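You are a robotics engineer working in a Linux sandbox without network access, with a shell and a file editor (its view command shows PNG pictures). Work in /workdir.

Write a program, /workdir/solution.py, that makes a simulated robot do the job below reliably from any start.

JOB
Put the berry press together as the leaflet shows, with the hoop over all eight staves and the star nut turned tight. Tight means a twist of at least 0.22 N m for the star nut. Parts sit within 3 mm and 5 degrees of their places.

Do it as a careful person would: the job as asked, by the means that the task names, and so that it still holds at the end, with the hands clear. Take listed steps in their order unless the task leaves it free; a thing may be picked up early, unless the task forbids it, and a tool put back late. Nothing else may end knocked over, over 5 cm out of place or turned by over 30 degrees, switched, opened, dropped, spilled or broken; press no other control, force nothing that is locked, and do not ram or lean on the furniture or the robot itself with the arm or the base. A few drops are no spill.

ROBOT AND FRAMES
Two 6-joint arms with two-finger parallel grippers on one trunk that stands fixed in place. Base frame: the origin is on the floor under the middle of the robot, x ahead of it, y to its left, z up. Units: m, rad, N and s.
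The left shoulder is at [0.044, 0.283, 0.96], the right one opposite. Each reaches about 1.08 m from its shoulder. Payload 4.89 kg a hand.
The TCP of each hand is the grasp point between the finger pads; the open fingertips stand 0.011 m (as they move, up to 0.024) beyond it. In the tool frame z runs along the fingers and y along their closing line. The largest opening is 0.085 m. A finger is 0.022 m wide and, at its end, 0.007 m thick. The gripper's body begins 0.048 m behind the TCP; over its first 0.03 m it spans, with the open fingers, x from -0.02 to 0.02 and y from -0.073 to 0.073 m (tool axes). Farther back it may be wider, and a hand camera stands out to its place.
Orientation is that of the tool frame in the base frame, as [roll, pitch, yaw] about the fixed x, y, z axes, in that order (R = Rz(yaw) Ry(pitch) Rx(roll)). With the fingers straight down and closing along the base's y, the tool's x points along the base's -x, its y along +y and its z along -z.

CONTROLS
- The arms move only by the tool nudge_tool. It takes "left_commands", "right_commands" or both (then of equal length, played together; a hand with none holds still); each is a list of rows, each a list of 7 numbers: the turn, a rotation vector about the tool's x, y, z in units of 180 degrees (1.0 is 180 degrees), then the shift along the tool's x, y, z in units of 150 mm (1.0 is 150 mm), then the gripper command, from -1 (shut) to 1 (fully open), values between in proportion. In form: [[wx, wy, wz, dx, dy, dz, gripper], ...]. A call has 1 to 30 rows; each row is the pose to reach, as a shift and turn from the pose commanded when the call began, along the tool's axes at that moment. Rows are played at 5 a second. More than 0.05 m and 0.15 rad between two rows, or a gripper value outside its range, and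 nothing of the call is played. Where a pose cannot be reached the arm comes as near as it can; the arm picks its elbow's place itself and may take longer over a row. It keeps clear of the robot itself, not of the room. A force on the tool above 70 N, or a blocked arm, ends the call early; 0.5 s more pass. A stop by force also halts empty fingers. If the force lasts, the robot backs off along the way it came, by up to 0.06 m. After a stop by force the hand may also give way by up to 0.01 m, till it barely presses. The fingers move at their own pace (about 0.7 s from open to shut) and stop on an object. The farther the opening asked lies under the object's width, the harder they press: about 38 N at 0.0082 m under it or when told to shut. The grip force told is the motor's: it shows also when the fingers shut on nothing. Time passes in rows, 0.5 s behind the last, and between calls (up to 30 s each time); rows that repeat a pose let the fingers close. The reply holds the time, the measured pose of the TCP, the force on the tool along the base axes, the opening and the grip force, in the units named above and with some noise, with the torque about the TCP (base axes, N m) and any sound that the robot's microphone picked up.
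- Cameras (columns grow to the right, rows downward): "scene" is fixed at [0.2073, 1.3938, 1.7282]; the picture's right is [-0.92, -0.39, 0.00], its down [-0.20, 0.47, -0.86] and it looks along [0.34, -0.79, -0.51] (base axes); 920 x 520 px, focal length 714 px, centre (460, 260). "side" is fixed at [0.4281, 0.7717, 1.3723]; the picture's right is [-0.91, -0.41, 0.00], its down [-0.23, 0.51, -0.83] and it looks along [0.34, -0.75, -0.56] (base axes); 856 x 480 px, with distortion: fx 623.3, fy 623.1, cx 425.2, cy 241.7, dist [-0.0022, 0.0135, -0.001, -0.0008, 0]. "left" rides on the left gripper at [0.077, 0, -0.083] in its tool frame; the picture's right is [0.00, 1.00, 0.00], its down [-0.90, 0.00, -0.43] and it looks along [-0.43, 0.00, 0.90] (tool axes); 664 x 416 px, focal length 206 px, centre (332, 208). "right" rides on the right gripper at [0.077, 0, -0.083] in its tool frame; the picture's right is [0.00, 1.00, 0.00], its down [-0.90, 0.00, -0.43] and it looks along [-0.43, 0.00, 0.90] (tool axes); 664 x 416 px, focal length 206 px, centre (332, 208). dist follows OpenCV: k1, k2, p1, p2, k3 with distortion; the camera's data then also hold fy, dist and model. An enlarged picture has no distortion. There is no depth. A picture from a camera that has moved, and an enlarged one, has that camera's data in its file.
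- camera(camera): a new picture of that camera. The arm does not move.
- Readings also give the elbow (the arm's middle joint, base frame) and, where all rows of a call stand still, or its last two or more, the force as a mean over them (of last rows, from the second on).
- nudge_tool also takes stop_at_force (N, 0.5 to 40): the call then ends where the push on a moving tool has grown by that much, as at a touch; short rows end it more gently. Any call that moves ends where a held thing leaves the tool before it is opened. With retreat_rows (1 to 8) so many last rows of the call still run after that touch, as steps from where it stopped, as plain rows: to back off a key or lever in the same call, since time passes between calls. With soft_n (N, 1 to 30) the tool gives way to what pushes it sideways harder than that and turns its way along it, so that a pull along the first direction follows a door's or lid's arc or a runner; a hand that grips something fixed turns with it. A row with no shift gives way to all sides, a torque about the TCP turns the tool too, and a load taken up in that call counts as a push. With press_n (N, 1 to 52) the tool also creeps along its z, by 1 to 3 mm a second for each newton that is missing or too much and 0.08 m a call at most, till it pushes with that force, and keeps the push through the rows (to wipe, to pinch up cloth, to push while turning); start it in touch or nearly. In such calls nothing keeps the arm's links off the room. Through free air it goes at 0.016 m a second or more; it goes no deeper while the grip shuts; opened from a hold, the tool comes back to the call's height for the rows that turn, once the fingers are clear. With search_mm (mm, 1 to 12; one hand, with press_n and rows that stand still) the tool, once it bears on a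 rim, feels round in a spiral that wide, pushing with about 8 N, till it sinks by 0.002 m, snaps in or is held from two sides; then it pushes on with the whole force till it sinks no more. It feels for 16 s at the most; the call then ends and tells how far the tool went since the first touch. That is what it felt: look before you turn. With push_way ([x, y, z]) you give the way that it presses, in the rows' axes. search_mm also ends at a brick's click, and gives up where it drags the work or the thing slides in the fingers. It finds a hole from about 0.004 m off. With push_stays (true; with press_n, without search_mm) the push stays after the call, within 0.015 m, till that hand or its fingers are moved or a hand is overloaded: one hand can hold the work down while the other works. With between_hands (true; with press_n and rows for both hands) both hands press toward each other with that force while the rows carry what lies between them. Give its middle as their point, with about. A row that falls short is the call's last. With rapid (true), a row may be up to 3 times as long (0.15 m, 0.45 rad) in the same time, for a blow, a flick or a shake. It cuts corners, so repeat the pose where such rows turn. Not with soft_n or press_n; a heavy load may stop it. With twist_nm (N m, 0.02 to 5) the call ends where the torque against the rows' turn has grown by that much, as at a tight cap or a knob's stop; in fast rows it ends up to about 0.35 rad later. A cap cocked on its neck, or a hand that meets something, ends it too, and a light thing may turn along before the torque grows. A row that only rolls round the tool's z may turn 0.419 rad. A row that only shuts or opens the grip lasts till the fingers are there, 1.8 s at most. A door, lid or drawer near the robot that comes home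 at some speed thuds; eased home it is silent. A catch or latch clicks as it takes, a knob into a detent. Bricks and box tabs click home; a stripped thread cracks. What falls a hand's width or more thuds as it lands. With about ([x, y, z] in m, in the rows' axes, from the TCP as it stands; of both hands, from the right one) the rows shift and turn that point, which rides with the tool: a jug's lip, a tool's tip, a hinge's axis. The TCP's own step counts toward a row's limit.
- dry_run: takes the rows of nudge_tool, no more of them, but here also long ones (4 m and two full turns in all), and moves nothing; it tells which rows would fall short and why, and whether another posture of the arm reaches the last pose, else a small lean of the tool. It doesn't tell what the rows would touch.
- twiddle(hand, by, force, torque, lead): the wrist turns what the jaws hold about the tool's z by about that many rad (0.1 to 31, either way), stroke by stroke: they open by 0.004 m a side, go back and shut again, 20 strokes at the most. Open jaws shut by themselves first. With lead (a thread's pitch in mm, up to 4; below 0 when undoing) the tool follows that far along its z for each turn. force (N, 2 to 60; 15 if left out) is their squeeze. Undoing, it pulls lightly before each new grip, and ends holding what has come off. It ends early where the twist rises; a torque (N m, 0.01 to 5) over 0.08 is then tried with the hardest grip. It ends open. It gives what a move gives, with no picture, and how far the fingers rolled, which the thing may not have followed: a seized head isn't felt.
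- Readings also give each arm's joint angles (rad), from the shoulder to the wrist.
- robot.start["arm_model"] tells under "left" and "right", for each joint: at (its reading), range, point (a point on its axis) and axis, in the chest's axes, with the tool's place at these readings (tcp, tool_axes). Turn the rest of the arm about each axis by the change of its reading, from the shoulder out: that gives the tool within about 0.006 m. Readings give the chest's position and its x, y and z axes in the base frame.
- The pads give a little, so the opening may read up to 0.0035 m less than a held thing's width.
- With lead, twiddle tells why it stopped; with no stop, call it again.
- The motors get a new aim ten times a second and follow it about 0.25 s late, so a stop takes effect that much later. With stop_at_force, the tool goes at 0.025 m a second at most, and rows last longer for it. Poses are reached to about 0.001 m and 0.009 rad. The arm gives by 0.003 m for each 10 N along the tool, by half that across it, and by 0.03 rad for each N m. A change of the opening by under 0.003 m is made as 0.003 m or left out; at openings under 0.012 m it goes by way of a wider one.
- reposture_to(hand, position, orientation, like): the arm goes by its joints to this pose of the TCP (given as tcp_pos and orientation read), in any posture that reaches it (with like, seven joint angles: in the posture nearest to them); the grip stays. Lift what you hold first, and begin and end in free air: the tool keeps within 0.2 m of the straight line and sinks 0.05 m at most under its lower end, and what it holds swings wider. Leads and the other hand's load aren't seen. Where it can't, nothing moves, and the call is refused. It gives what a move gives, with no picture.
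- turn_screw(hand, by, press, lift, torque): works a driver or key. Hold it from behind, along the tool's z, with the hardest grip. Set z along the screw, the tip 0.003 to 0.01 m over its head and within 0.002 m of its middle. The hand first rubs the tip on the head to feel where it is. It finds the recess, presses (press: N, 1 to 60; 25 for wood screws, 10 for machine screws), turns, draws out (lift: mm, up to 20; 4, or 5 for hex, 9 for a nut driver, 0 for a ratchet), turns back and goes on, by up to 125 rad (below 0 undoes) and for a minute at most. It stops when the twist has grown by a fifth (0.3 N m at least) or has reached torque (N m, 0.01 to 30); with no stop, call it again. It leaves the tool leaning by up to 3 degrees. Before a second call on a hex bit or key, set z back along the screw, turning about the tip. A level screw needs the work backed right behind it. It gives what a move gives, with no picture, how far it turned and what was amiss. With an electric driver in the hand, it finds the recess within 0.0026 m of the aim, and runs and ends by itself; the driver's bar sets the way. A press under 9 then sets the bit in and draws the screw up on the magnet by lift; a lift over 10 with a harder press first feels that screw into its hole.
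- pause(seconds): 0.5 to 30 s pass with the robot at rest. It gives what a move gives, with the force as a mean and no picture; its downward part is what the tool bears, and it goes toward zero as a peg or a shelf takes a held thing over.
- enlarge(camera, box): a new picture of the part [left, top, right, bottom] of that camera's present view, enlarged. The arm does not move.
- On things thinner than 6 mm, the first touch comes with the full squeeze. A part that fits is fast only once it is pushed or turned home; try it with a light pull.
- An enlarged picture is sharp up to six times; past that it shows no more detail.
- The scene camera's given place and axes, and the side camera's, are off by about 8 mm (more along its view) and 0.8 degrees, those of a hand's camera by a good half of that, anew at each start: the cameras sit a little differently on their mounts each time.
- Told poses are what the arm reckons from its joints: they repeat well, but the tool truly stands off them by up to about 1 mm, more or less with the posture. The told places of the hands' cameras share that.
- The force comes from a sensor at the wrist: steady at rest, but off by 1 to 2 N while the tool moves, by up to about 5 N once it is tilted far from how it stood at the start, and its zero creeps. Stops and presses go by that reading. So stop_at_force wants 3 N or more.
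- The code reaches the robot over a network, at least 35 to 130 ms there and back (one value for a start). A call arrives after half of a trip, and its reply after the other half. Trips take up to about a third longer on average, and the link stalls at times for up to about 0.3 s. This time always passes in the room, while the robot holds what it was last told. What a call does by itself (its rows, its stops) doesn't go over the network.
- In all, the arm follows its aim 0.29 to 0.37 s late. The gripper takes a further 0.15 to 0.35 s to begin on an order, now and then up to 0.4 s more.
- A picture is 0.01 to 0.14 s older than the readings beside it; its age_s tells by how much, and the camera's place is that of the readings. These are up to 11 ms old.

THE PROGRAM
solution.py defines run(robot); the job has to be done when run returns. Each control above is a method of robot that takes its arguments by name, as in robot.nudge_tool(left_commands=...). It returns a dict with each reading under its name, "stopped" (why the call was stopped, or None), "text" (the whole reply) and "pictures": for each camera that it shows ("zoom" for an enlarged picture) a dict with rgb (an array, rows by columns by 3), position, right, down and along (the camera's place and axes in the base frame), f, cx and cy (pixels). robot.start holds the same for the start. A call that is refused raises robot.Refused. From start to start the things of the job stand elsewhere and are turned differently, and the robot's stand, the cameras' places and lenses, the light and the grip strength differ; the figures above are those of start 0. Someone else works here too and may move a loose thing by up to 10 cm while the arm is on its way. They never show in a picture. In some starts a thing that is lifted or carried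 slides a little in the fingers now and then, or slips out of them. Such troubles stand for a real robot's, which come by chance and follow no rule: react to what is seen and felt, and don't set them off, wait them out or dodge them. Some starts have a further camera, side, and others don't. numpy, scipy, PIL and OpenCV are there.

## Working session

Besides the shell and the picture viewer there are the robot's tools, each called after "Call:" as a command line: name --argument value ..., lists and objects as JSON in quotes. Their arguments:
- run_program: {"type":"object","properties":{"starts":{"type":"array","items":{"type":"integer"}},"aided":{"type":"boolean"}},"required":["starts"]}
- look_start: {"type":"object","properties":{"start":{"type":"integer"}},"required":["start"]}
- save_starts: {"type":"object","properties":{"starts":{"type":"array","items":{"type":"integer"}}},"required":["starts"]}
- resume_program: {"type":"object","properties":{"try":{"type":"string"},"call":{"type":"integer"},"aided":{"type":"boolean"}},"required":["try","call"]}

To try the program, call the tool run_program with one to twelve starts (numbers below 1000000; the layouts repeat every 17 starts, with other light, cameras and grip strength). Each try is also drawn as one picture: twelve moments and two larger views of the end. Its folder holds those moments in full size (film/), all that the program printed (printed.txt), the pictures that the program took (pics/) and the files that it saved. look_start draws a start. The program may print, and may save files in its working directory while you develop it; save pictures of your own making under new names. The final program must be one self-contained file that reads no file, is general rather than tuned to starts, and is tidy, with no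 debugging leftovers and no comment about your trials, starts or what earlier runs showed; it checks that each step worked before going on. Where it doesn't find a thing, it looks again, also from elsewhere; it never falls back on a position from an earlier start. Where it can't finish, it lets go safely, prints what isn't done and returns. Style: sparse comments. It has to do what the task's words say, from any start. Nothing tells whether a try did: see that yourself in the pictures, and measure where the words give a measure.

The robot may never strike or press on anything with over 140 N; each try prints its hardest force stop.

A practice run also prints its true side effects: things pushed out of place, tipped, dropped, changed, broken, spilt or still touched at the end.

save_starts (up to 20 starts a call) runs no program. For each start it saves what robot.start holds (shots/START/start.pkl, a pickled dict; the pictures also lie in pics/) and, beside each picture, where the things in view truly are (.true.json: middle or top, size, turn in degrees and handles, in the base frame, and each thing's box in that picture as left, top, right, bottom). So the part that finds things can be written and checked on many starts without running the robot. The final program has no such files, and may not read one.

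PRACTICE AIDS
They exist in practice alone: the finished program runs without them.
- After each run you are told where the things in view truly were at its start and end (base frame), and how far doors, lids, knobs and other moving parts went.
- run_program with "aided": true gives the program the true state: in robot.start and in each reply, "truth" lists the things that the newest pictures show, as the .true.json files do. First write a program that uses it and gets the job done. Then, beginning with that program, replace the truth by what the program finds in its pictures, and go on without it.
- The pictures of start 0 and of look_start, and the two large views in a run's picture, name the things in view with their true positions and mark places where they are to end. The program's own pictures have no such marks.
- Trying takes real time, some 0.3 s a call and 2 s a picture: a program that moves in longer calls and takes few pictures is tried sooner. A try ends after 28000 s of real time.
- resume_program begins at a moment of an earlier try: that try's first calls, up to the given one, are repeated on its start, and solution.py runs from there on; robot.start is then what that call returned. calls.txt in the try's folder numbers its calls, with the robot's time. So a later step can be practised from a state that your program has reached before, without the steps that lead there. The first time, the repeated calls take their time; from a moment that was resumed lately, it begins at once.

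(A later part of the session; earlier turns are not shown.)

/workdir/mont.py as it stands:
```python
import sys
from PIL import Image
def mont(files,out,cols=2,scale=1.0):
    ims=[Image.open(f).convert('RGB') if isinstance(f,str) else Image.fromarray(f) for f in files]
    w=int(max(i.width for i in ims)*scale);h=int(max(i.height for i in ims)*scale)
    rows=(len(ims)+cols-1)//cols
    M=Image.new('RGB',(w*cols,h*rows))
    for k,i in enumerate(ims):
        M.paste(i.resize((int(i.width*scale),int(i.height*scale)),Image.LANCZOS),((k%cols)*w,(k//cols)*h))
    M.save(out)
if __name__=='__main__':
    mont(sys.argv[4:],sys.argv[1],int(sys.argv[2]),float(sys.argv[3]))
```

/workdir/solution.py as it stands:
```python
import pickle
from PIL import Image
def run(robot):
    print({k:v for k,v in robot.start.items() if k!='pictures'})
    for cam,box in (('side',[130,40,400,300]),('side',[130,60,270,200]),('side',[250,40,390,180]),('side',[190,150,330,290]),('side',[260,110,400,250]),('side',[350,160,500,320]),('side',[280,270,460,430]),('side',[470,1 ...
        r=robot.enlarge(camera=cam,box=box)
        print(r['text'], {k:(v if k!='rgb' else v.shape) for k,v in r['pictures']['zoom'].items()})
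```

View /tmp/a.png

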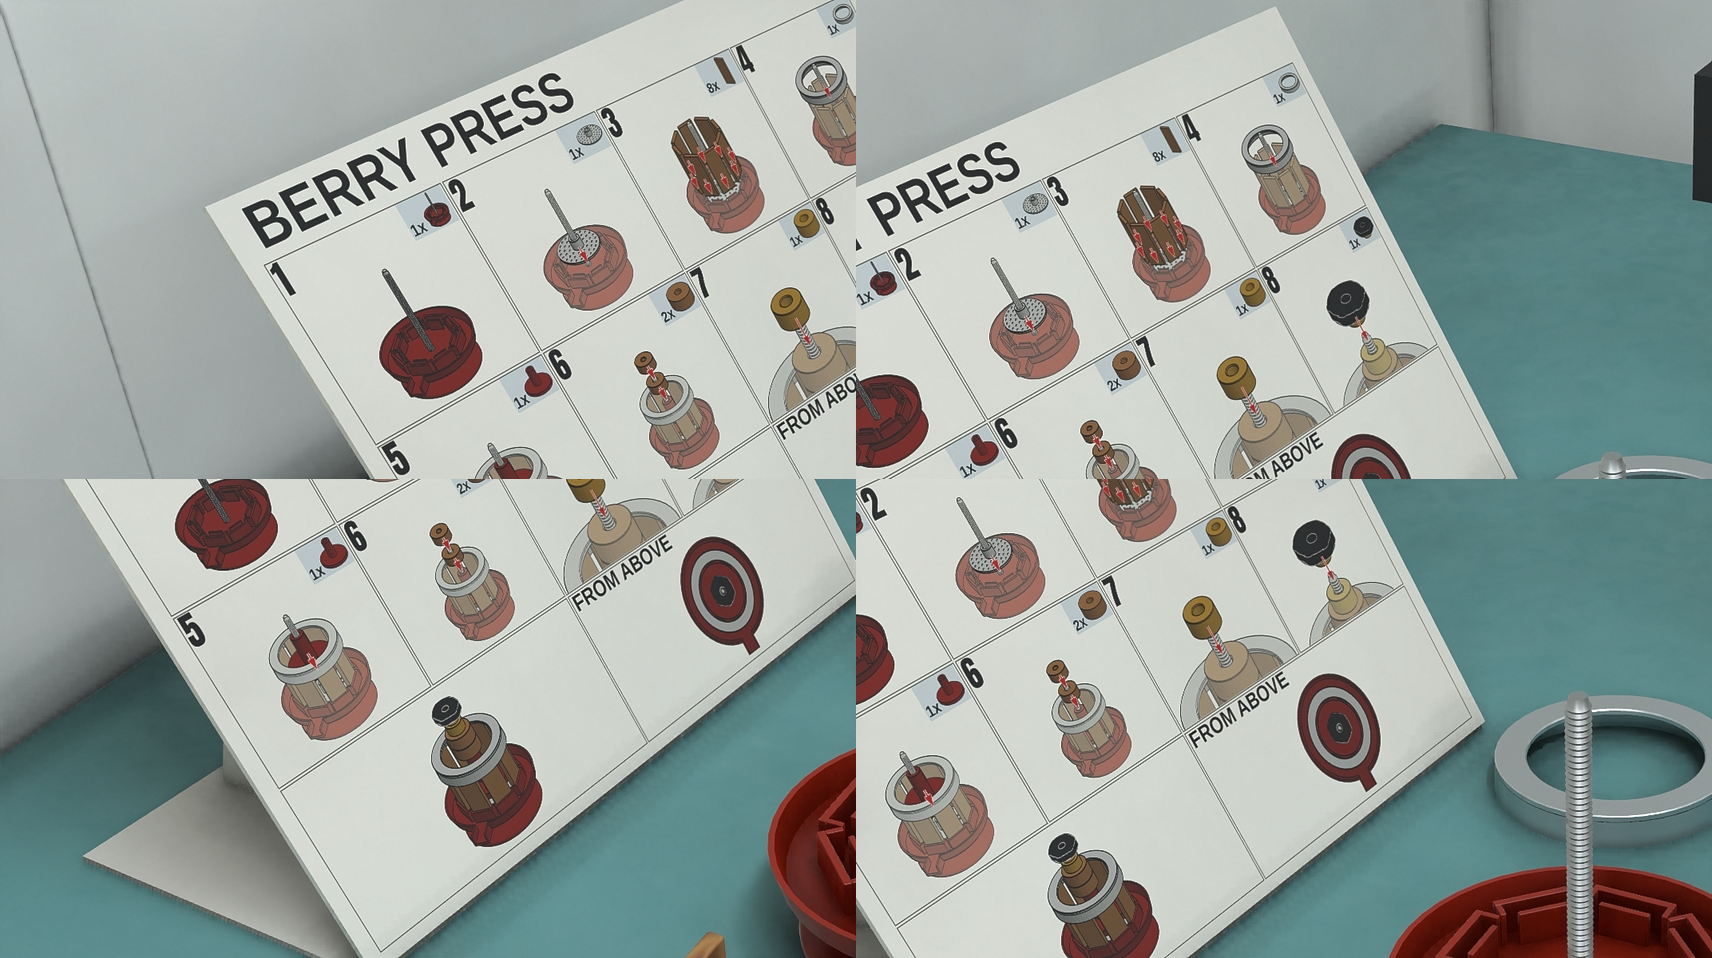

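View /tmp/b.png

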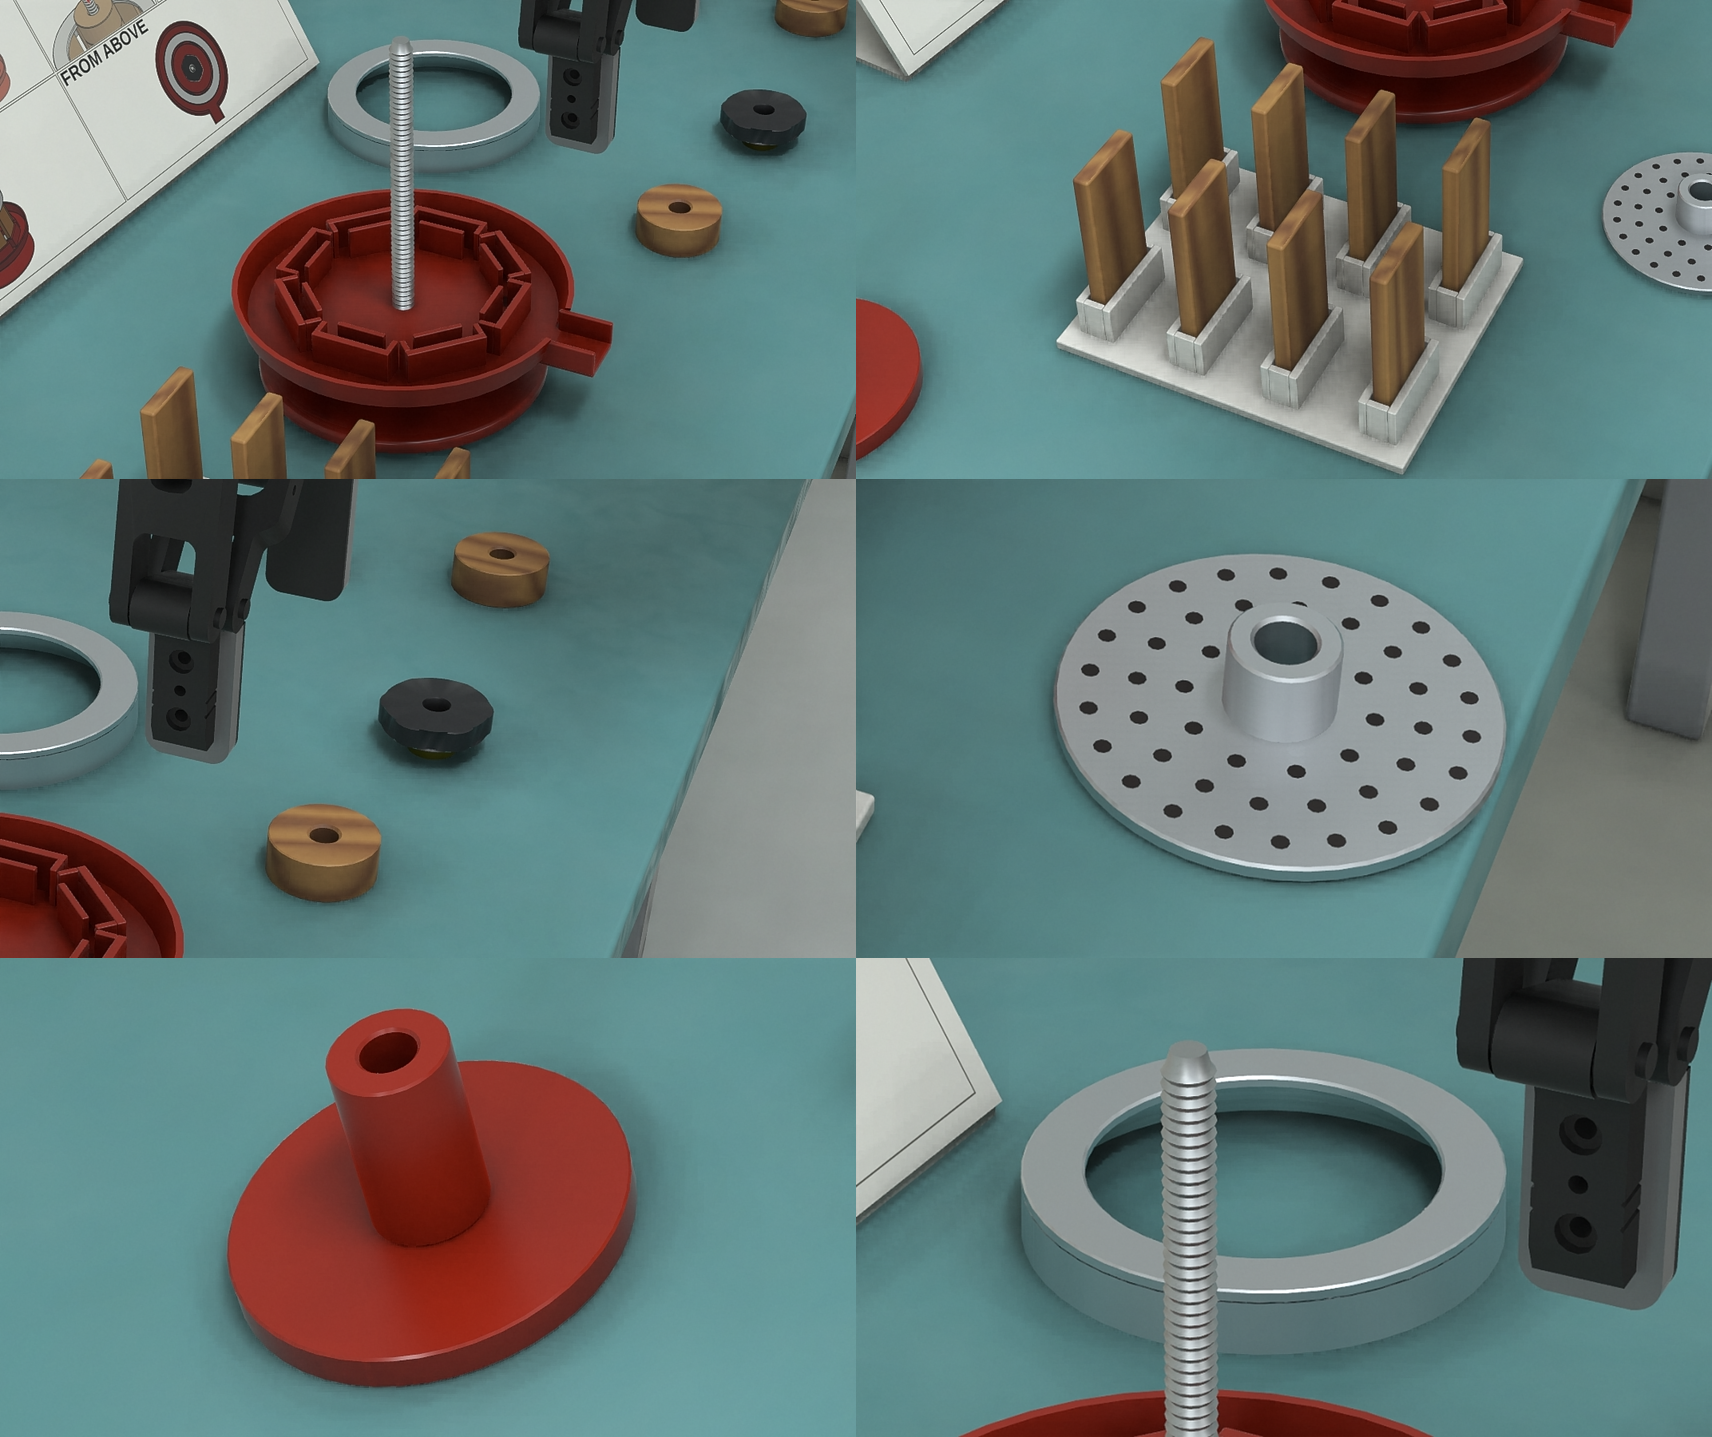

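```bash
cd /workdir; cat > lay.py <<'E'
import pickle,json,glob,numpy as np
for s in range(17):
    st=pickle.load(open(f'shots/{s}/start.pkl','rb'))
    T={}
    for f in glob.glob(f'shots/{s}/pics/*.true.json'):
        for t in json.load(open(f))['things']:
            T[(t['name'],tuple(t['centre']))]=t
    print('==',s,list(st['pictures']),st['left_tcp_pos'],st['right_tcp_pos'],st['chest position'], st['pictures']['left']['f'],st['pictures']['right']['f'],st['pictures']['left']['rgb'].shape, st['pictures']['scene']['position'])
    sv=[t for t in T.values() if t['name']=='oak stave']
    c=np.array([t['centre'] for t in sv])
    print('   staves',len(sv),c.mean(0).round(3),c.min(0),c.max(0),sv[0]['yaw'],sv[0]['size'],sv[0]['foot_top_z'])
    print('   ',' | '.join(f"{t['name']} {t['centre'][:2]} {t['yaw']:.0f}"+(f" {t['size']}" if s<2 else '') for t in T.values() if t['name']!='oak stave'))
E
python3 lay.py; python3 mont.py /tmp/a.png 3 0.7 shots/{1,2,3,4,5,6,7,8,9,10,11,12}/pics/000_scene.png
```

```text
== 0 ['scene', 'right', 'left', 'side'] [0.5987, 0.223, 1.0553] [0.5066, -0.2398, 1.0321] [0.0001, 0.0001, 0.9598] 206.3 206.3 (416, 664, 3) [0.2073 1.3938 1.7282]
   staves 8 [0.736 0.255 0.79 ] [0.667 0.22  0.79 ] [0.805 0.29  0.79 ] -90.0 [0.036, 0.008, 0.09] [0.745, 0.835]
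    drain plate [0.584, 0.129] 10 [0.094, 0.094, 0.022] | basket hoop [0.857, -0.194] -98 [0.139, 0.139, 0.02] | pressing plate [0.903, 0.385] -136 [0.094, 0.094, 0.062] | oak block [0.669, -0.128] 21 [0.05, 0.05, 0.02] | oak block [0.665, -0.426] 178 [0.05, 0.05, 0.02] | thrust collar [0.764, -0.408] 79 [0.034, 0.034, 0.016] | star nut [0.652, -0.251] -138 [0.054, 0.054, 0.024] | press pan [0.755, 0.05] -90 [0.179, 0.202, 0.198]
== 1 ['scene', 'right', 'left', 'side'] [0.5364, 0.2793, 1.0918] [0.5462, -0.1251, 1.0632] [0.0, 0.0, 0.9601] 206.3 206.3 (416, 664, 3) [0.6141 0.7788 1.5524]
   staves 8 [0.686 0.255 0.79 ] [0.617 0.22  0.79 ] [0.755 0.29  0.79 ] -90.0 [0.036, 0.008, 0.09] [0.745, 0.835]
    drain plate [0.668, 0.477] -107 [0.094, 0.094, 0.022] | basket hoop [0.731, -0.212] -17 [0.139, 0.139, 0.02] | pressing plate [0.928, 0.319] -71 [0.094, 0.094, 0.062] | oak block [0.558, -0.292] 95 [0.05, 0.05, 0.02] | oak block [0.541, -0.102] 96 [0.05, 0.05, 0.02] | thrust collar [0.619, -0.37] -83 [0.034, 0.034, 0.016] | star nut [0.69, -0.4] -104 [0.054, 0.054, 0.024] | press pan [0.705, 0.05] -90 [0.179, 0.202, 0.198]
== 2 ['scene', 'right', 'left', 'side'] [0.5902, 0.2562, 1.0585] [0.6977, -0.3223, 1.0449] [-0.0001, -0.0001, 0.9601] 206.3 206.3 (416, 664, 3) [0.5985 0.6843 1.9488]
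   staves 8 [0.836 0.205 0.79 ] [0.767 0.17  0.79 ] [0.905 0.24  0.79 ] -90.0 [0.036, 0.008, 0.09] [0.745, 0.835]
    drain plate [0.762, 0.36] -178 | basket hoop [0.918, -0.192] -108 | pressing plate [1.027, 0.342] -79 | oak block [0.749, -0.371] 75 | oak block [0.709, -0.248] 42 | thrust collar [0.992, -0.328] 134 | star nut [0.719, -0.15] 132
== 3 ['scene', 'right', 'left', 'side'] [0.6151, 0.5017, 1.0209] [0.5517, -0.0997, 1.0311] [0.0001, -0.0001, 0.9601] 206.3 206.3 (416, 664, 3) [0.7935 0.9435 1.4678]
   staves 8 [0.636 0.355 0.79 ] [0.567 0.32  0.79 ] [0.705 0.39  0.79 ] -90.0 [0.036, 0.008, 0.09] [0.745, 0.835]
    drain plate [0.539, 0.524] -37 | basket hoop [0.698, -0.096] 145 | pressing plate [0.706, 0.583] 18 | oak block [0.481, -0.17] -97 | oak block [0.522, -0.357] 127 | thrust collar [0.679, -0.232] -93 | star nut [0.682, -0.328] 71 | press pan [0.655, 0.15] -90
== 4 ['scene', 'right', 'left', 'side'] [0.6401, 0.3819, 1.0013] [0.5398, -0.1512, 1.1043] [0.0001, -0.0, 0.9599] 206.3 206.3 (416, 664, 3) [1.1184 0.3509 1.6123]
   staves 8 [0.686 0.205 0.79 ] [0.617 0.17  0.79 ] [0.755 0.24  0.79 ] -90.0 [0.036, 0.008, 0.09] [0.745, 0.835]
    drain plate [0.601, 0.373] -44 | basket hoop [0.774, -0.221] 99 | pressing plate [0.79, 0.356] 86 | oak block [0.54, -0.04] 60 | oak block [0.546, -0.235] 98 | thrust collar [0.621, -0.13] 168 | star nut [0.639, -0.34] 143 | press pan [0.705, 0.0] -90
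== 5 ['scene', 'right', 'left', 'side'] [0.5999, 0.2456, 1.0012] [0.6603, -0.2302, 1.0808] [0.0001, 0.0001, 0.96] 206.3 206.3 (416, 664, 3) [0.8094 0.7373 1.6212]
   staves 8 [0.736 0.255 0.79 ] [0.667 0.22  0.79 ] [0.805 0.29  0.79 ] -90.0 [0.036, 0.008, 0.09] [0.745, 0.835]
    drain plate [0.825, 0.486] 64 | basket hoop [0.87, -0.143] 96 | pressing plate [0.952, 0.25] 84 | oak block [0.658, -0.105] -17 | oak block [0.615, -0.433] 111 | thrust collar [0.834, -0.274] 114 | star nut [0.663, -0.321] -4 | press pan [0.755, 0.05] -90
== 6 ['scene', 'right', 'left', 'side'] [0.5135, 0.3313, 1.0259] [0.5441, -0.1347, 1.0291] [-0.0, 0.0001, 0.9598] 206.3 206.3 (416, 664, 3) [ 0.5746 -0.4883  1.7367]
   staves 8 [0.786 0.305 0.79 ] [0.717 0.27  0.79 ] [0.855 0.34  0.79 ] -90.0 [0.036, 0.008, 0.09] [0.745, 0.835]
    drain plate [0.763, 0.505] -176 | basket hoop [0.755, -0.098] -79 | pressing plate [0.953, 0.399] -1 | oak block [0.647, 0.055] 145 | oak block [0.668, -0.303] -34 | thrust collar [0.658, -0.227] -110 | star nut [0.962, -0.38] 173 | press pan [0.805, 0.1] -90
== 7 ['scene', 'right', 'left', 'side'] [0.5253, 0.1964, 1.0882] [0.7065, -0.323, 1.0222] [-0.0001, 0.0, 0.9601] 206.3 206.3 (416, 664, 3) [0.2237 0.7018 1.436 ]
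   staves 8 [0.736 0.255 0.79 ] [0.667 0.22  0.79 ] [0.805 0.29  0.79 ] -90.0 [0.036, 0.008, 0.09] [0.745, 0.835]
    drain plate [0.619, 0.403] -127 | basket hoop [0.746, -0.222] -3 | pressing plate [0.89, 0.45] -175 | oak block [0.561, -0.124] -125 | oak block [0.677, -0.418] 124 | thrust collar [0.578, -0.394] 171 | star nut [0.862, -0.343] 105 | press pan [0.755, 0.05] -90
== 8 ['scene', 'right', 'left', 'side'] [0.6908, 0.3277, 1.0532] [0.5337, -0.171, 1.0095] [0.0001, -0.0002, 0.9601] 206.3 206.3 (416, 664, 3) [1.0578 0.7202 1.5524]
   staves 8 [0.736 0.205 0.79 ] [0.667 0.17  0.79 ] [0.805 0.24  0.79 ] -90.0 [0.036, 0.008, 0.09] [0.745, 0.835]
    drain plate [0.671, 0.452] -89 | basket hoop [0.84, -0.21] 1 | pressing plate [0.857, 0.49] -152 | oak block [0.705, -0.366] 83 | oak block [0.631, -0.237] 79 | thrust collar [0.719, -0.257] -114 | star nut [0.745, -0.483] 148 | press pan [0.755, 0.0] -90
== 9 ['scene', 'right', 'left', 'side'] [0.5909, 0.2791, 1.042] [0.6025, -0.3042, 1.0334] [-0.0001, 0.0001, 0.9602] 206.3 206.3 (416, 664, 3) [ 0.2535 -0.5924  1.6085]
   staves 8 [0.536 0.155 0.79 ] [0.467 0.12  0.79 ] [0.605 0.19  0.79 ] -90.0 [0.036, 0.008, 0.09] [0.745, 0.835]
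    drain plate [0.468, 0.389] -51 | basket hoop [0.51, -0.251] -107 | pressing plate [0.681, 0.277] -96 | oak block [0.376, -0.417] 34 | oak block [0.372, -0.243] -34 | thrust collar [0.458, -0.417] -73 | star nut [0.641, -0.388] 90 | press pan [0.555, -0.05] -90
== 10 ['scene', 'right', 'left', 'side'] [0.3763, 0.6458, 1.0052] [0.583, -0.2302, 1.0431] [-0.0, 0.0001, 0.96] 206.3 206.3 (416, 664, 3) [ 0.6033 -0.7103  1.4812]
   staves 8 [0.836 0.255 0.79 ] [0.767 0.22  0.79 ] [0.905 0.29  0.79 ] -90.0 [0.036, 0.008, 0.09] [0.745, 0.835]
    drain plate [0.81, 0.42] -99 | basket hoop [0.907, -0.185] -99 | pressing plate [0.976, 0.456] -65 | oak block [0.7, 0.082] 0 | oak block [0.681, -0.177] 108 | thrust collar [0.773, -0.101] 102 | star nut [0.77, -0.266] 22
== 11 ['scene', 'right', 'left', 'side'] [0.5837, 0.2126, 1.0661] [0.6399, -0.2376, 1.0369] [0.0002, -0.0001, 0.9601] 206.3 206.3 (416, 664, 3) [ 1.0059 -0.6646  1.5822]
   staves 8 [0.736 0.155 0.79 ] [0.667 0.12  0.79 ] [0.805 0.19  0.79 ] -90.0 [0.036, 0.008, 0.09] [0.745, 0.835]
    drain plate [0.681, 0.302] -84 | basket hoop [0.759, -0.25] 99 | pressing plate [0.96, 0.217] 173 | oak block [0.809, -0.418] 2 | oak block [0.618, -0.237] 24 | thrust collar [0.628, -0.499] 131 | star nut [0.613, -0.421] 80 | press pan [0.755, -0.05] -90
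== 12 ['scene', 'right', 'left', 'side'] [0.6356, 0.3888, 1.0811] [0.6255, -0.1595, 1.008] [0.0002, -0.0001, 0.9599] 206.3 206.3 (416, 664, 3) [1.1062 0.8031 1.525 ]
   staves 8 [0.786 0.255 0.79 ] [0.717 0.22  0.79 ] [0.855 0.29  0.79 ] -90.0 [0.036, 0.008, 0.09] [0.745, 0.835]
    drain plate [0.682, 0.512] -118 | basket hoop [0.927, -0.145] -11 | pressing plate [0.821, 0.425] 84 | oak block [0.688, -0.164] 88 | oak block [0.645, -0.397] -135 | thrust collar [0.624, 0.013] -19 | star nut [0.854, -0.35] 83 | press pan [0.805, 0.05] -90
== 13 ['scene', 'right', 'left', 'side'] [0.4952, 0.2621, 1.1021] [0.5744, -0.1738, 1.0462] [-0.0, 0.0, 0.9599] 206.3 206.3 (416, 664, 3) [0.5955 0.6057 1.6659]
   staves 8 [0.786 0.255 0.79 ] [0.717 0.22  0.79 ] [0.855 0.29  0.79 ] -90.0 [0.036, 0.008, 0.09] [0.745, 0.835]
    drain plate [0.688, 0.417] -40 | basket hoop [0.898, -0.209] -112 | pressing plate [0.954, 0.219] -10 | oak block [0.655, 0.045] 107 | oak block [0.697, -0.169] 18 | thrust collar [0.705, -0.283] 81 | star nut [0.752, -0.401] -53 | press pan [0.805, 0.05] -90
== 14 ['scene', 'right', 'left', 'side'] [0.5879, 0.3537, 0.9992] [0.5285, -0.1871, 1.1074] [-0.0, 0.0001, 0.96] 206.3 206.3 (416, 664, 3) [ 0.6253 -0.4483  1.6319]
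   staves 8 [0.786 0.255 0.79 ] [0.717 0.22  0.79 ] [0.855 0.29  0.79 ] -90.0 [0.036, 0.008, 0.09] [0.745, 0.835]
    drain plate [0.646, 0.209] 94 | basket hoop [0.862, -0.143] -101 | pressing plate [0.752, 0.422] -153 | oak block [0.654, -0.158] 129 | oak block [0.664, -0.294] -25 | thrust collar [0.73, -0.171] -97 | star nut [0.79, -0.284] 169 | press pan [0.805, 0.05] -90
== 15 ['scene', 'right', 'left', 'side'] [0.61, 0.3953, 1.093] [0.5315, -0.1789, 1.0608] [0.0001, 0.0, 0.9598] 206.3 206.3 (416, 664, 3) [ 0.6437 -0.4532  1.6942]
   staves 8 [0.786 0.305 0.79 ] [0.717 0.27  0.79 ] [0.855 0.34  0.79 ] -90.0 [0.036, 0.008, 0.09] [0.745, 0.835]
    drain plate [0.692, 0.494] 92 | basket hoop [0.782, -0.109] -136 | pressing plate [0.949, 0.424] -13 | oak block [0.639, -0.334] 55 | oak block [0.628, -0.212] -77 | thrust collar [0.633, -0.065] -37 | star nut [0.751, -0.309] -50
== 16 ['scene', 'right', 'left', 'side'] [0.6303, 0.3463, 1.0438] [0.6392, -0.1669, 1.049] [0.0, 0.0001, 0.9598] 206.3 206.3 (416, 664, 3) [ 1.0684 -0.5452  1.6077]
   staves 8 [0.736 0.205 0.79 ] [0.667 0.17  0.79 ] [0.805 0.24  0.79 ] -90.0 [0.036, 0.008, 0.09] [0.745, 0.835]
    drain plate [0.591, 0.249] 8 | basket hoop [0.827, -0.188] -167 | pressing plate [0.877, 0.479] 75 | oak block [0.674, -0.25] 125 | oak block [0.651, -0.165] 152 | thrust collar [0.641, -0.379] -152 | star nut [0.971, -0.316] 23 | press pan [0.755, 0.0] -90
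```

View /tmp/a.png

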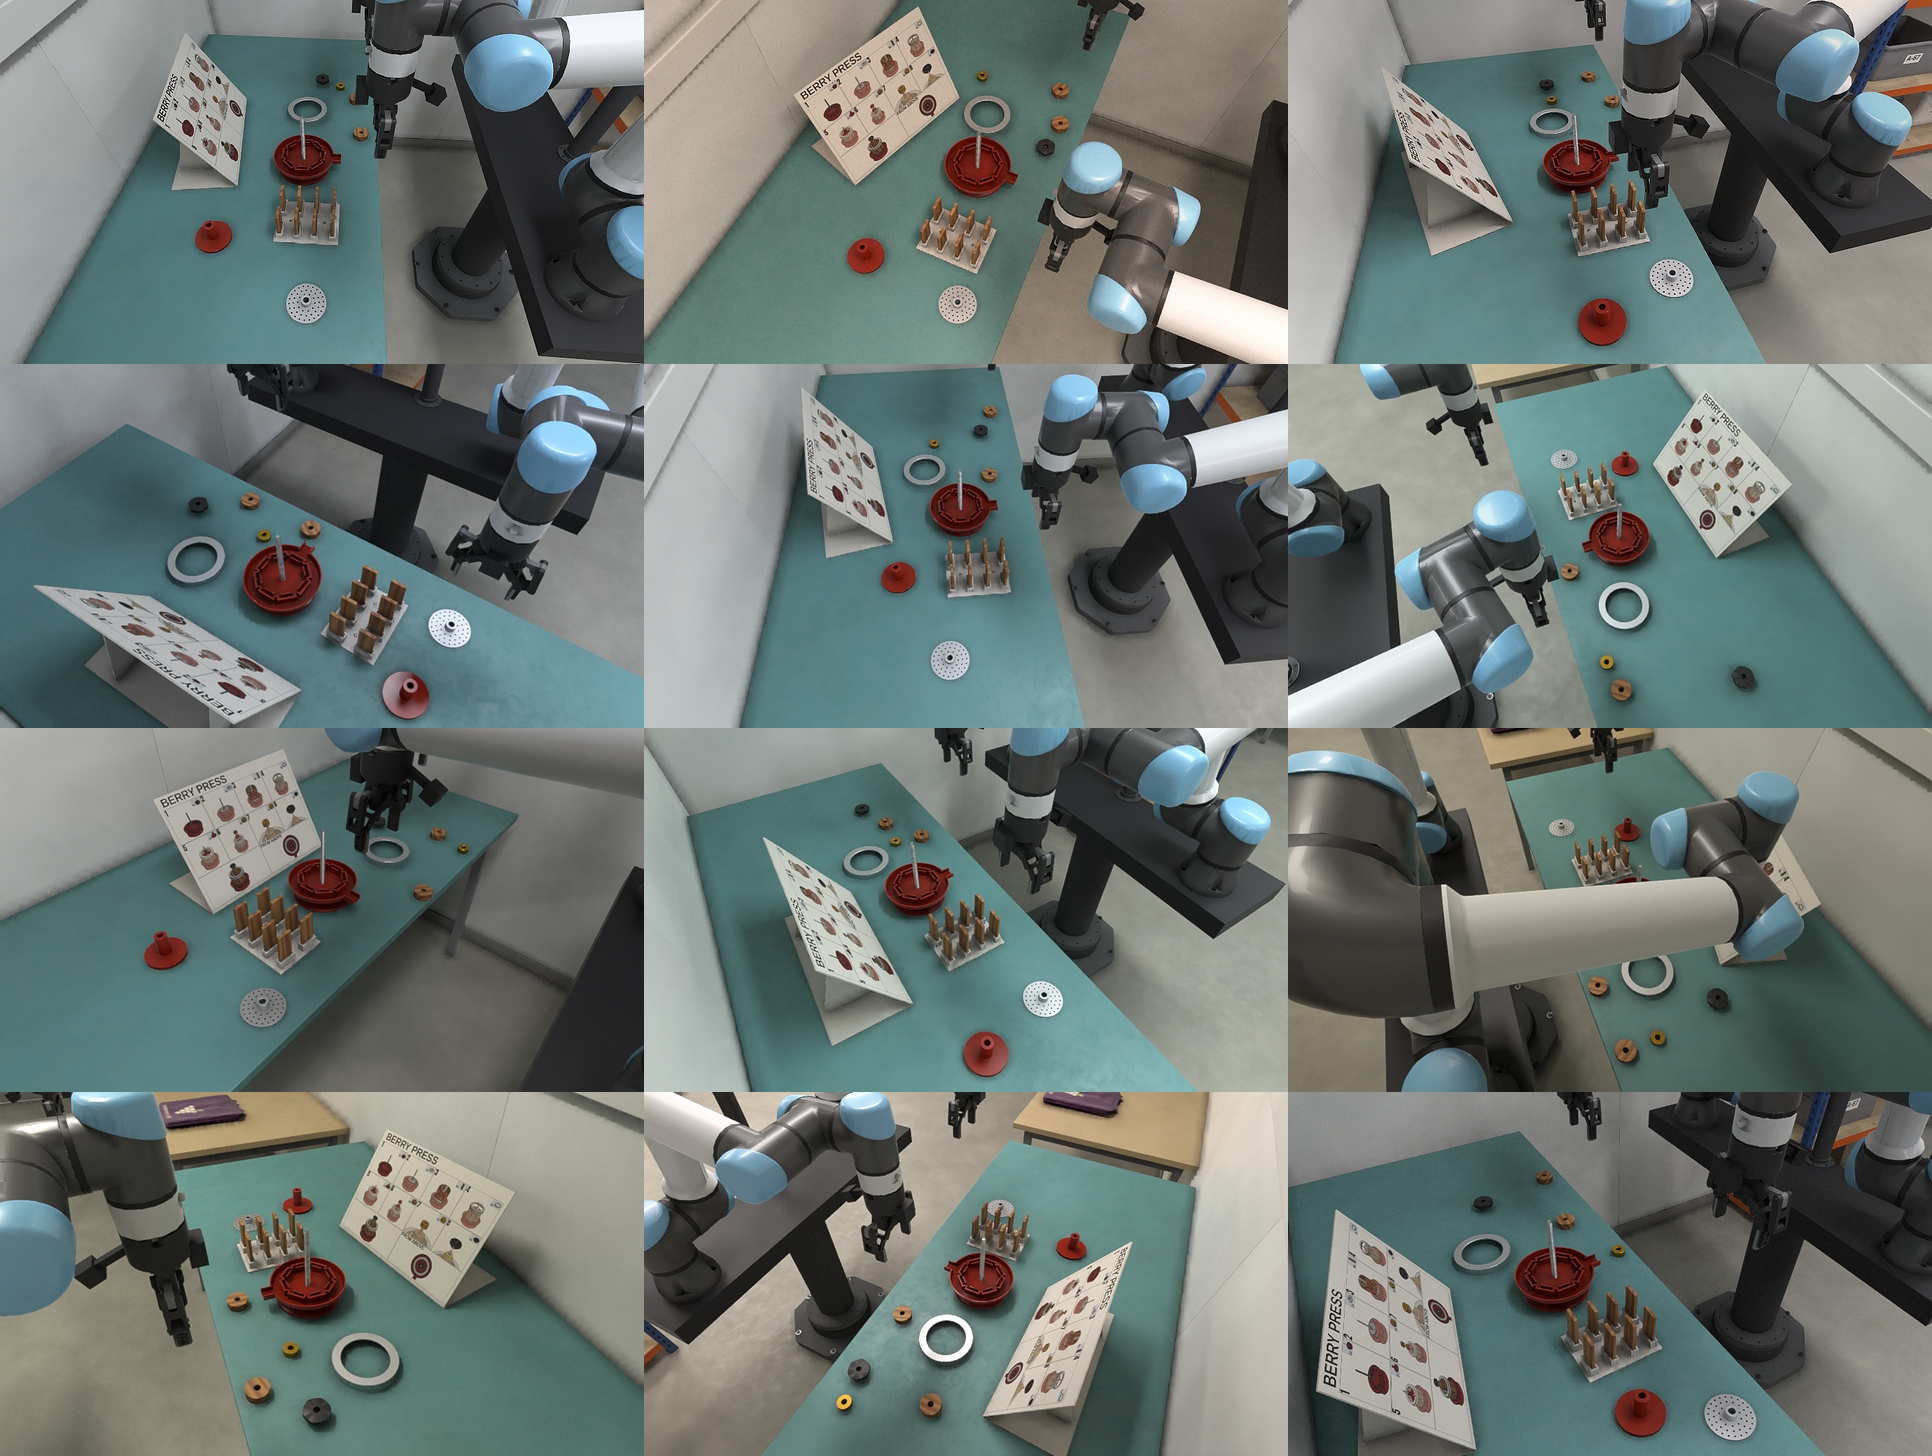

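Call:
save_starts --starts '[17,18,19,20,21,26,34,43,1000,1001,1002,1003,5004,5005,77777,123456,500001,999999,31337,424242]'

```text
shots/17: start.pkl, pics/000_scene.true.json, pics/000_right.true.json, pics/000_left.true.json, pics/000_side.true.json
shots/18: start.pkl, pics/000_scene.true.json, pics/000_right.true.json, pics/000_left.true.json, pics/000_side.true.json
shots/19: start.pkl, pics/000_scene.true.json, pics/000_right.true.json, pics/000_left.true.json, pics/000_side.true.json
shots/20: start.pkl, pics/000_scene.true.json, pics/000_right.true.json, pics/000_left.true.json, pics/000_side.true.json
shots/21: start.pkl, pics/000_scene.true.json, pics/000_right.true.json, pics/000_left.true.json, pics/000_side.true.json
shots/26: start.pkl, pics/000_scene.true.json, pics/000_right.true.json, pics/000_left.true.json, pics/000_side.true.json
shots/34: start.pkl, pics/000_scene.true.json, pics/000_right.true.json, pics/000_left.true.json, pics/000_side.true.json
shots/43: start.pkl, pics/000_scene.true.json, pics/000_right.true.json, pics/000_left.true.json, pics/000_side.true.json
shots/1000: start.pkl, pics/000_scene.true.json, pics/000_right.true.json, pics/000_left.true.json, pics/000_side.true.json
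shots/1001: start.pkl, pics/000_scene.true.json, pics/000_right.true.json, pics/000_left.true.json, pics/000_side.true.json
shots/1002: start.pkl, pics/000_scene.true.json, pics/000_right.true.json, pics/000_left.true.json, pics/000_side.true.json
shots/1003: start.pkl, pics/000_scene.true.json, pics/000_right.true.json, pics/000_left.true.json, pics/000_side.true.json
shots/5004: start.pkl, pics/000_scene.true.json, pics/000_right.true.json, pics/000_left.true.json, pics/000_side.true.json
shots/5005: start.pkl, pics/000_scene.true.json, pics/000_right.true.json, pics/000_left.true.json, pics/000_side.true.json
shots/77777: start.pkl, pics/000_scene.true.json, pics/000_right.true.json, pics/000_left.true.json, pics/000_side.true.json
shots/123456: start.pkl, pics/000_scene.true.json, pics/000_right.true.json, pics/000_left.true.json, pics/000_side.true.json
shots/500001: start.pkl, pics/000_scene.true.json, pics/000_right.true.json, pics/000_left.true.json, pics/000_side.true.json
shots/999999: start.pkl, pics/000_scene.true.json, pics/000_right.true.json, pics/000_left.true.json, pics/000_side.true.json
shots/31337: start.pkl, pics/000_scene.true.json, pics/000_right.true.json, pics/000_left.true.json, pics/000_side.true.json
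shots/424242: start.pkl, pics/000_scene.true.json, pics/000_right.true.json, pics/000_left.true.json, pics/000_side.true.json
```

```bash
cd /workdir; cat > lay.py <<'E'
import pickle,json,glob,numpy as np,os
for s in sorted(map(int,os.listdir('shots')),key=lambda s:(s%17,s)):
    st=pickle.load(open(f'shots/{s}/start.pkl','rb'))
    T={}
    for f in glob.glob(f'shots/{s}/pics/*.true.json'):
        for t in json.load(open(f))['things']:
            T[(t['name'],tuple(t['centre']))]=t
    sv=[t for t in T.values() if t['name']=='oak stave']
    c=np.array([t['centre'] for t in sv])
    print(s%17,s,len(st['pictures']),st['left_tcp_pos'],st['pictures']['left']['f'],st['pictures']['scene']['f'],c.mean(0).round(3),sv[0]['yaw'],[ (t['centre'],t['yaw']) for t in T.values() if t['name'] in('press pan','basket hoop')])
E
python3 lay.py
```

```text
0 0 4 [0.5987, 0.223, 1.0553] 206.3 714.3 [0.736 0.255 0.79 ] -90.0 [([0.857, -0.194, 0.75], -98.0), ([0.755, 0.05, 0.839], -90.0)]
0 17 4 [0.6261, 0.2428, 1.051] 206.3 714.3 [0.736 0.255 0.79 ] -90.0 [([0.857, -0.194, 0.75], -98.0), ([0.755, 0.05, 0.839], -90.0)]
0 34 4 [0.5213, 0.2054, 1.0501] 206.3 623.8 [0.736 0.255 0.79 ] -90.0 [([0.857, -0.194, 0.75], -98.0), ([0.755, 0.05, 0.839], -90.0)]
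0 1003 4 [0.6323, 0.3315, 1.0755] 206.3 527.5 [0.736 0.255 0.79 ] -90.0 [([0.857, -0.194, 0.75], -98.0), ([0.755, 0.05, 0.839], -90.0)]
1 1 4 [0.5364, 0.2793, 1.0918] 206.3 498.1 [0.686 0.255 0.79 ] -90.0 [([0.731, -0.212, 0.75], -17.0), ([0.705, 0.05, 0.839], -90.0)]
1 18 4 [0.4936, 0.2654, 1.083] 206.3 504.4 [0.686 0.255 0.79 ] -90.0 [([0.731, -0.212, 0.75], -17.0), ([0.705, 0.05, 0.839], -90.0)]
2 2 4 [0.5902, 0.2562, 1.0585] 206.3 714.3 [0.836 0.205 0.79 ] -90.0 [([0.918, -0.192, 0.75], -108.0)]
2 19 4 [0.6538, 0.3568, 1.0051] 206.3 714.3 [0.836 0.205 0.79 ] -90.0 [([0.918, -0.192, 0.75], -108.0), ([0.855, 0.0, 0.839], -90.0)]
2 77777 4 [0.6429, 0.2782, 1.0894] 206.3 560.1 [0.836 0.205 0.79 ] -90.0 [([0.918, -0.192, 0.75], -108.0)]
2 123456 4 [0.5121, 0.3062, 1.0947] 206.3 545.9 [0.836 0.205 0.79 ] -90.0 [([0.918, -0.192, 0.75], -108.0), ([0.855, 0.0, 0.839], -90.0)]
3 3 4 [0.6151, 0.5017, 1.0209] 206.3 556.4 [0.636 0.355 0.79 ] -90.0 [([0.698, -0.096, 0.75], 145.0), ([0.655, 0.15, 0.839], -90.0)]
3 20 4 [0.646, 0.4456, 1.0788] 206.3 525.0 [0.636 0.355 0.79 ] -90.0 [([0.698, -0.096, 0.75], 145.0), ([0.655, 0.15, 0.839], -90.0)]
4 4 4 [0.6401, 0.3819, 1.0013] 206.3 603.3 [0.686 0.205 0.79 ] -90.0 [([0.774, -0.221, 0.75], 99.0), ([0.705, 0.0, 0.839], -90.0)]
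4 21 4 [0.7118, 0.3301, 1.0149] 206.3 549.7 [0.686 0.205 0.79 ] -90.0 [([0.774, -0.221, 0.75], 99.0), ([0.705, 0.0, 0.839], -90.0)]
5 5 4 [0.5999, 0.2456, 1.0012] 206.3 523.5 [0.736 0.255 0.79 ] -90.0 [([0.87, -0.143, 0.75], 96.0), ([0.755, 0.05, 0.839], -90.0)]
6 6 4 [0.5135, 0.3313, 1.0259] 206.3 548.2 [0.786 0.305 0.79 ] -90.0 [([0.755, -0.098, 0.75], -79.0), ([0.805, 0.1, 0.839], -90.0)]
6 5004 4 [0.5676, 0.3766, 1.0803] 206.3 582.6 [0.786 0.305 0.79 ] -90.0 [([0.755, -0.098, 0.75], -79.0)]
6 31337 4 [0.357, 0.6592, 1.0437] 206.3 692.5 [0.786 0.305 0.79 ] -90.0 [([0.755, -0.098, 0.75], -79.0)]
7 7 4 [0.5253, 0.1964, 1.0882] 206.3 587.7 [0.736 0.255 0.79 ] -90.0 [([0.746, -0.222, 0.75], -3.0), ([0.755, 0.05, 0.839], -90.0)]
7 5005 4 [0.3771, 0.6308, 1.0212] 206.3 564.9 [0.736 0.255 0.79 ] -90.0 [([0.746, -0.222, 0.75], -3.0)]
7 424242 4 [0.5018, 0.2495, 1.0833] 206.3 482.8 [0.736 0.255 0.79 ] -90.0 [([0.746, -0.222, 0.75], -3.0), ([0.755, 0.05, 0.839], -90.0)]
8 8 4 [0.6908, 0.3277, 1.0532] 206.3 549.0 [0.736 0.205 0.79 ] -90.0 [([0.84, -0.21, 0.75], 1.0), ([0.755, 0.0, 0.839], -90.0)]
8 999999 4 [0.5179, 0.2139, 1.0461] 206.3 545.1 [0.736 0.205 0.79 ] -90.0 [([0.84, -0.21, 0.75], 1.0), ([0.755, 0.0, 0.839], -90.0)]
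9 9 4 [0.5909, 0.2791, 1.042] 206.3 491.5 [0.536 0.155 0.79 ] -90.0 [([0.51, -0.251, 0.75], -107.0), ([0.555, -0.05, 0.839], -90.0)]
9 26 4 [0.5348, 0.17, 1.0248] 206.3 516.5 [0.536 0.155 0.79 ] -90.0 [([0.51, -0.251, 0.75], -107.0), ([0.555, -0.05, 0.839], -90.0)]
9 43 4 [0.6065, 0.217, 1.0695] 206.3 652.1 [0.536 0.155 0.79 ] -90.0 [([0.51, -0.251, 0.75], -107.0), ([0.555, -0.05, 0.839], -90.0)]
10 10 4 [0.3763, 0.6458, 1.0052] 206.3 629.8 [0.836 0.255 0.79 ] -90.0 [([0.907, -0.185, 0.75], -99.0)]
11 11 4 [0.5837, 0.2126, 1.0661] 206.3 524.3 [0.736 0.155 0.79 ] -90.0 [([0.759, -0.25, 0.75], 99.0), ([0.755, -0.05, 0.839], -90.0)]
12 12 4 [0.6356, 0.3888, 1.0811] 206.3 676.0 [0.786 0.255 0.79 ] -90.0 [([0.927, -0.145, 0.75], -11.0), ([0.805, 0.05, 0.839], -90.0)]
13 13 4 [0.4952, 0.2621, 1.1021] 206.3 490.1 [0.786 0.255 0.79 ] -90.0 [([0.898, -0.209, 0.75], -112.0), ([0.805, 0.05, 0.839], -90.0)]
14 14 4 [0.5879, 0.3537, 0.9992] 206.3 506.3 [0.786 0.255 0.79 ] -90.0 [([0.862, -0.143, 0.75], -101.0), ([0.805, 0.05, 0.839], -90.0)]
14 1000 4 [0.5483, 0.2876, 1.0349] 206.3 512.4 [0.786 0.255 0.79 ] -90.0 [([0.862, -0.143, 0.75], -101.0), ([0.805, 0.05, 0.839], -90.0)]
14 500001 4 [0.5132, 0.3302, 1.0538] 206.3 509.8 [0.786 0.255 0.79 ] -90.0 [([0.862, -0.143, 0.75], -101.0)]
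15 15 4 [0.61, 0.3953, 1.093] 206.3 479.7 [0.786 0.305 0.79 ] -90.0 [([0.782, -0.109, 0.75], -136.0)]
15 1001 4 [0.573, 0.4175, 1.0989] 206.3 481.4 [0.786 0.305 0.79 ] -90.0 [([0.782, -0.109, 0.75], -136.0)]
16 16 4 [0.6303, 0.3463, 1.0438] 206.3 481.9 [0.736 0.205 0.79 ] -90.0 [([0.827, -0.188, 0.75], -167.0), ([0.755, 0.0, 0.839], -90.0)]
16 1002 4 [0.555, 0.2156, 1.0688] 206.3 714.3 [0.736 0.205 0.79 ] -90.0 [([0.827, -0.188, 0.75], -167.0), ([0.755, 0.0, 0.839], -90.0)]
```

```bash
cd /workdir; cat > lib0.py <<'E'
import numpy as np, time, pickle
from scipy.spatial.transform import Rotation as Rot
DOWN=np.diag([-1.,1.,-1.])
def tool(yaw=0.,lean=0.):
    return Rot.from_euler('z',yaw,degrees=True).as_matrix()@Rot.from_euler('y',-lean,degrees=True).as_matrix()@DOWN
class Bot:
    def __init__(s,robot):
        s.r=robot; s.last=robot.start; s.cmd={h:s.pose(h) for h in('left','right')}
        s.g={h:min(.085,s.last[h+'_grip_width']) for h in s.cmd}; s.log=[]
    def pose(s,h):
        return np.array(s.last[h+'_tcp_pos']),Rot.from_euler('xyz',s.last[h+'_orientation']).as_matrix()
    def move(s,h,p=None,R=None,g=None,step=.04,hold=1,v=True,**kw):
        p0,R0=s.cmd[h]
        p=p0 if p is None else np.array(p,float); R=R0 if R is None else R
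        if g is not None: s.g[h]=g
        w=Rot.from_matrix(R0.T@R).as_rotvec(); d=R0.T@(p-p0)
        n=int(max(1,np.ceil(np.linalg.norm(d)/step),np.ceil(np.linalg.norm(w)/.13)))
        if n+hold>30:
            s.move(h,(p0+p)/2,R0@Rot.from_rotvec(w/2).as_matrix(),step=step,hold=0,v=v); return s.move(h,p,R,step=step,hold=hold,v=v,**kw)
        rows=[[*(w*min(1,k/n)/np.pi),*(d*min(1,k/n)/.15),s.g[h]/.0425-1] for k in range(1,n+1+hold)]
        t=time.time()
        s.last=s.r.nudge_tool(**{h+'_commands':[[float(x) for x in r] for r in rows]},**kw)
        s.cmd[h]=(p,R)
        pm,Rm=s.pose(h)
        if s.last['stopped']: s.cmd[h]=(pm,Rm)
        if v: print(h,'t',s.last['time'],'real %.1f'%(time.time()-t),'at',pm,'err',((pm-p)*1e3).round(1),np.degrees(Rot.from_matrix(Rm@R.T).as_rotvec()).round(2),'F',s.last[h+'_force'],'w',s.last[h+'_grip_width'],s.last[h+'_gripper_force'],s.last['stopped'],list(s.last.get('pictures',{})))
        return s.last
    def shot(s,cam,box=None,tag=''):
        r=s.r.camera(camera=cam) if box is None else s.r.enlarge(camera=cam,box=[int(b) for b in box])
        pic=dict(r['pictures'][cam if box is None else 'zoom']); pic['cam']=cam; pic['tag']=tag
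        pic['poses']={h:s.pose(h) for h in s.cmd}; pic['w']={h:s.last[h+'_grip_width'] for h in s.cmd}
        s.log.append(pic); return pic
    def cam_pose(s,h):
        p,R=s.pose(h)
        return p+R@[.077,0,-.083], R@np.array([[0,1,0],[-.9033,0,-.429],[-.429,0,.9033]]).T
    def zoom_at(s,h,P,rad,tag=''):
        c,A=s.cam_pose(h); q=A.T@(np.array(P)-c); u=332+206.3*q[0]/q[2]; v=208+206.3*q[1]/q[2]; r=206.3*rad/q[2]
        return s.shot(h,[max(0,u-r*1.6),max(0,v-r),min(664,u+r*1.6),min(416,v+r)],tag)
    def look_from(s,h,P,dist,yaw,lean,**kw):
        R=tool(yaw,lean); c=np.array(P)-dist*(R@[-.429,0,.9033]); return s.move(h,c-R@[.077,0,-.083],R,**kw)
    def save(s,name='log.pkl'):
        pickle.dump(s.log,open(name,'wb'))
def truth(st,name):
    return [np.array(t['centre']) for t in st['truth'] if t['name']==name]
E
cat > t1.py <<'E'
def run(robot):
    b=Bot(robot)
    pan=np.array([.755,.05,.79])
    r=b.move('right',[.55,-.35,1.08])
    print(r['text']); print(r.keys())
    b.move('left',[.70,.15,1.08])
    for yaw,lean,dist in((0,-25,.30),(90,-10,.30),(45,0,.30),(0,20,.30),(-45,10,.3),(-90,0,.3)):
        b.look_from('left',pan+tool(yaw,0)@[-.03,0,0],dist,yaw,lean,hold=3)
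        print(b.last['left_joint angles'])
        b.shot('left'); b.zoom_at('left',pan,.10)
    b.save()
E
cat lib0.py t1.py > solution.py
```

```text
(no output)
```

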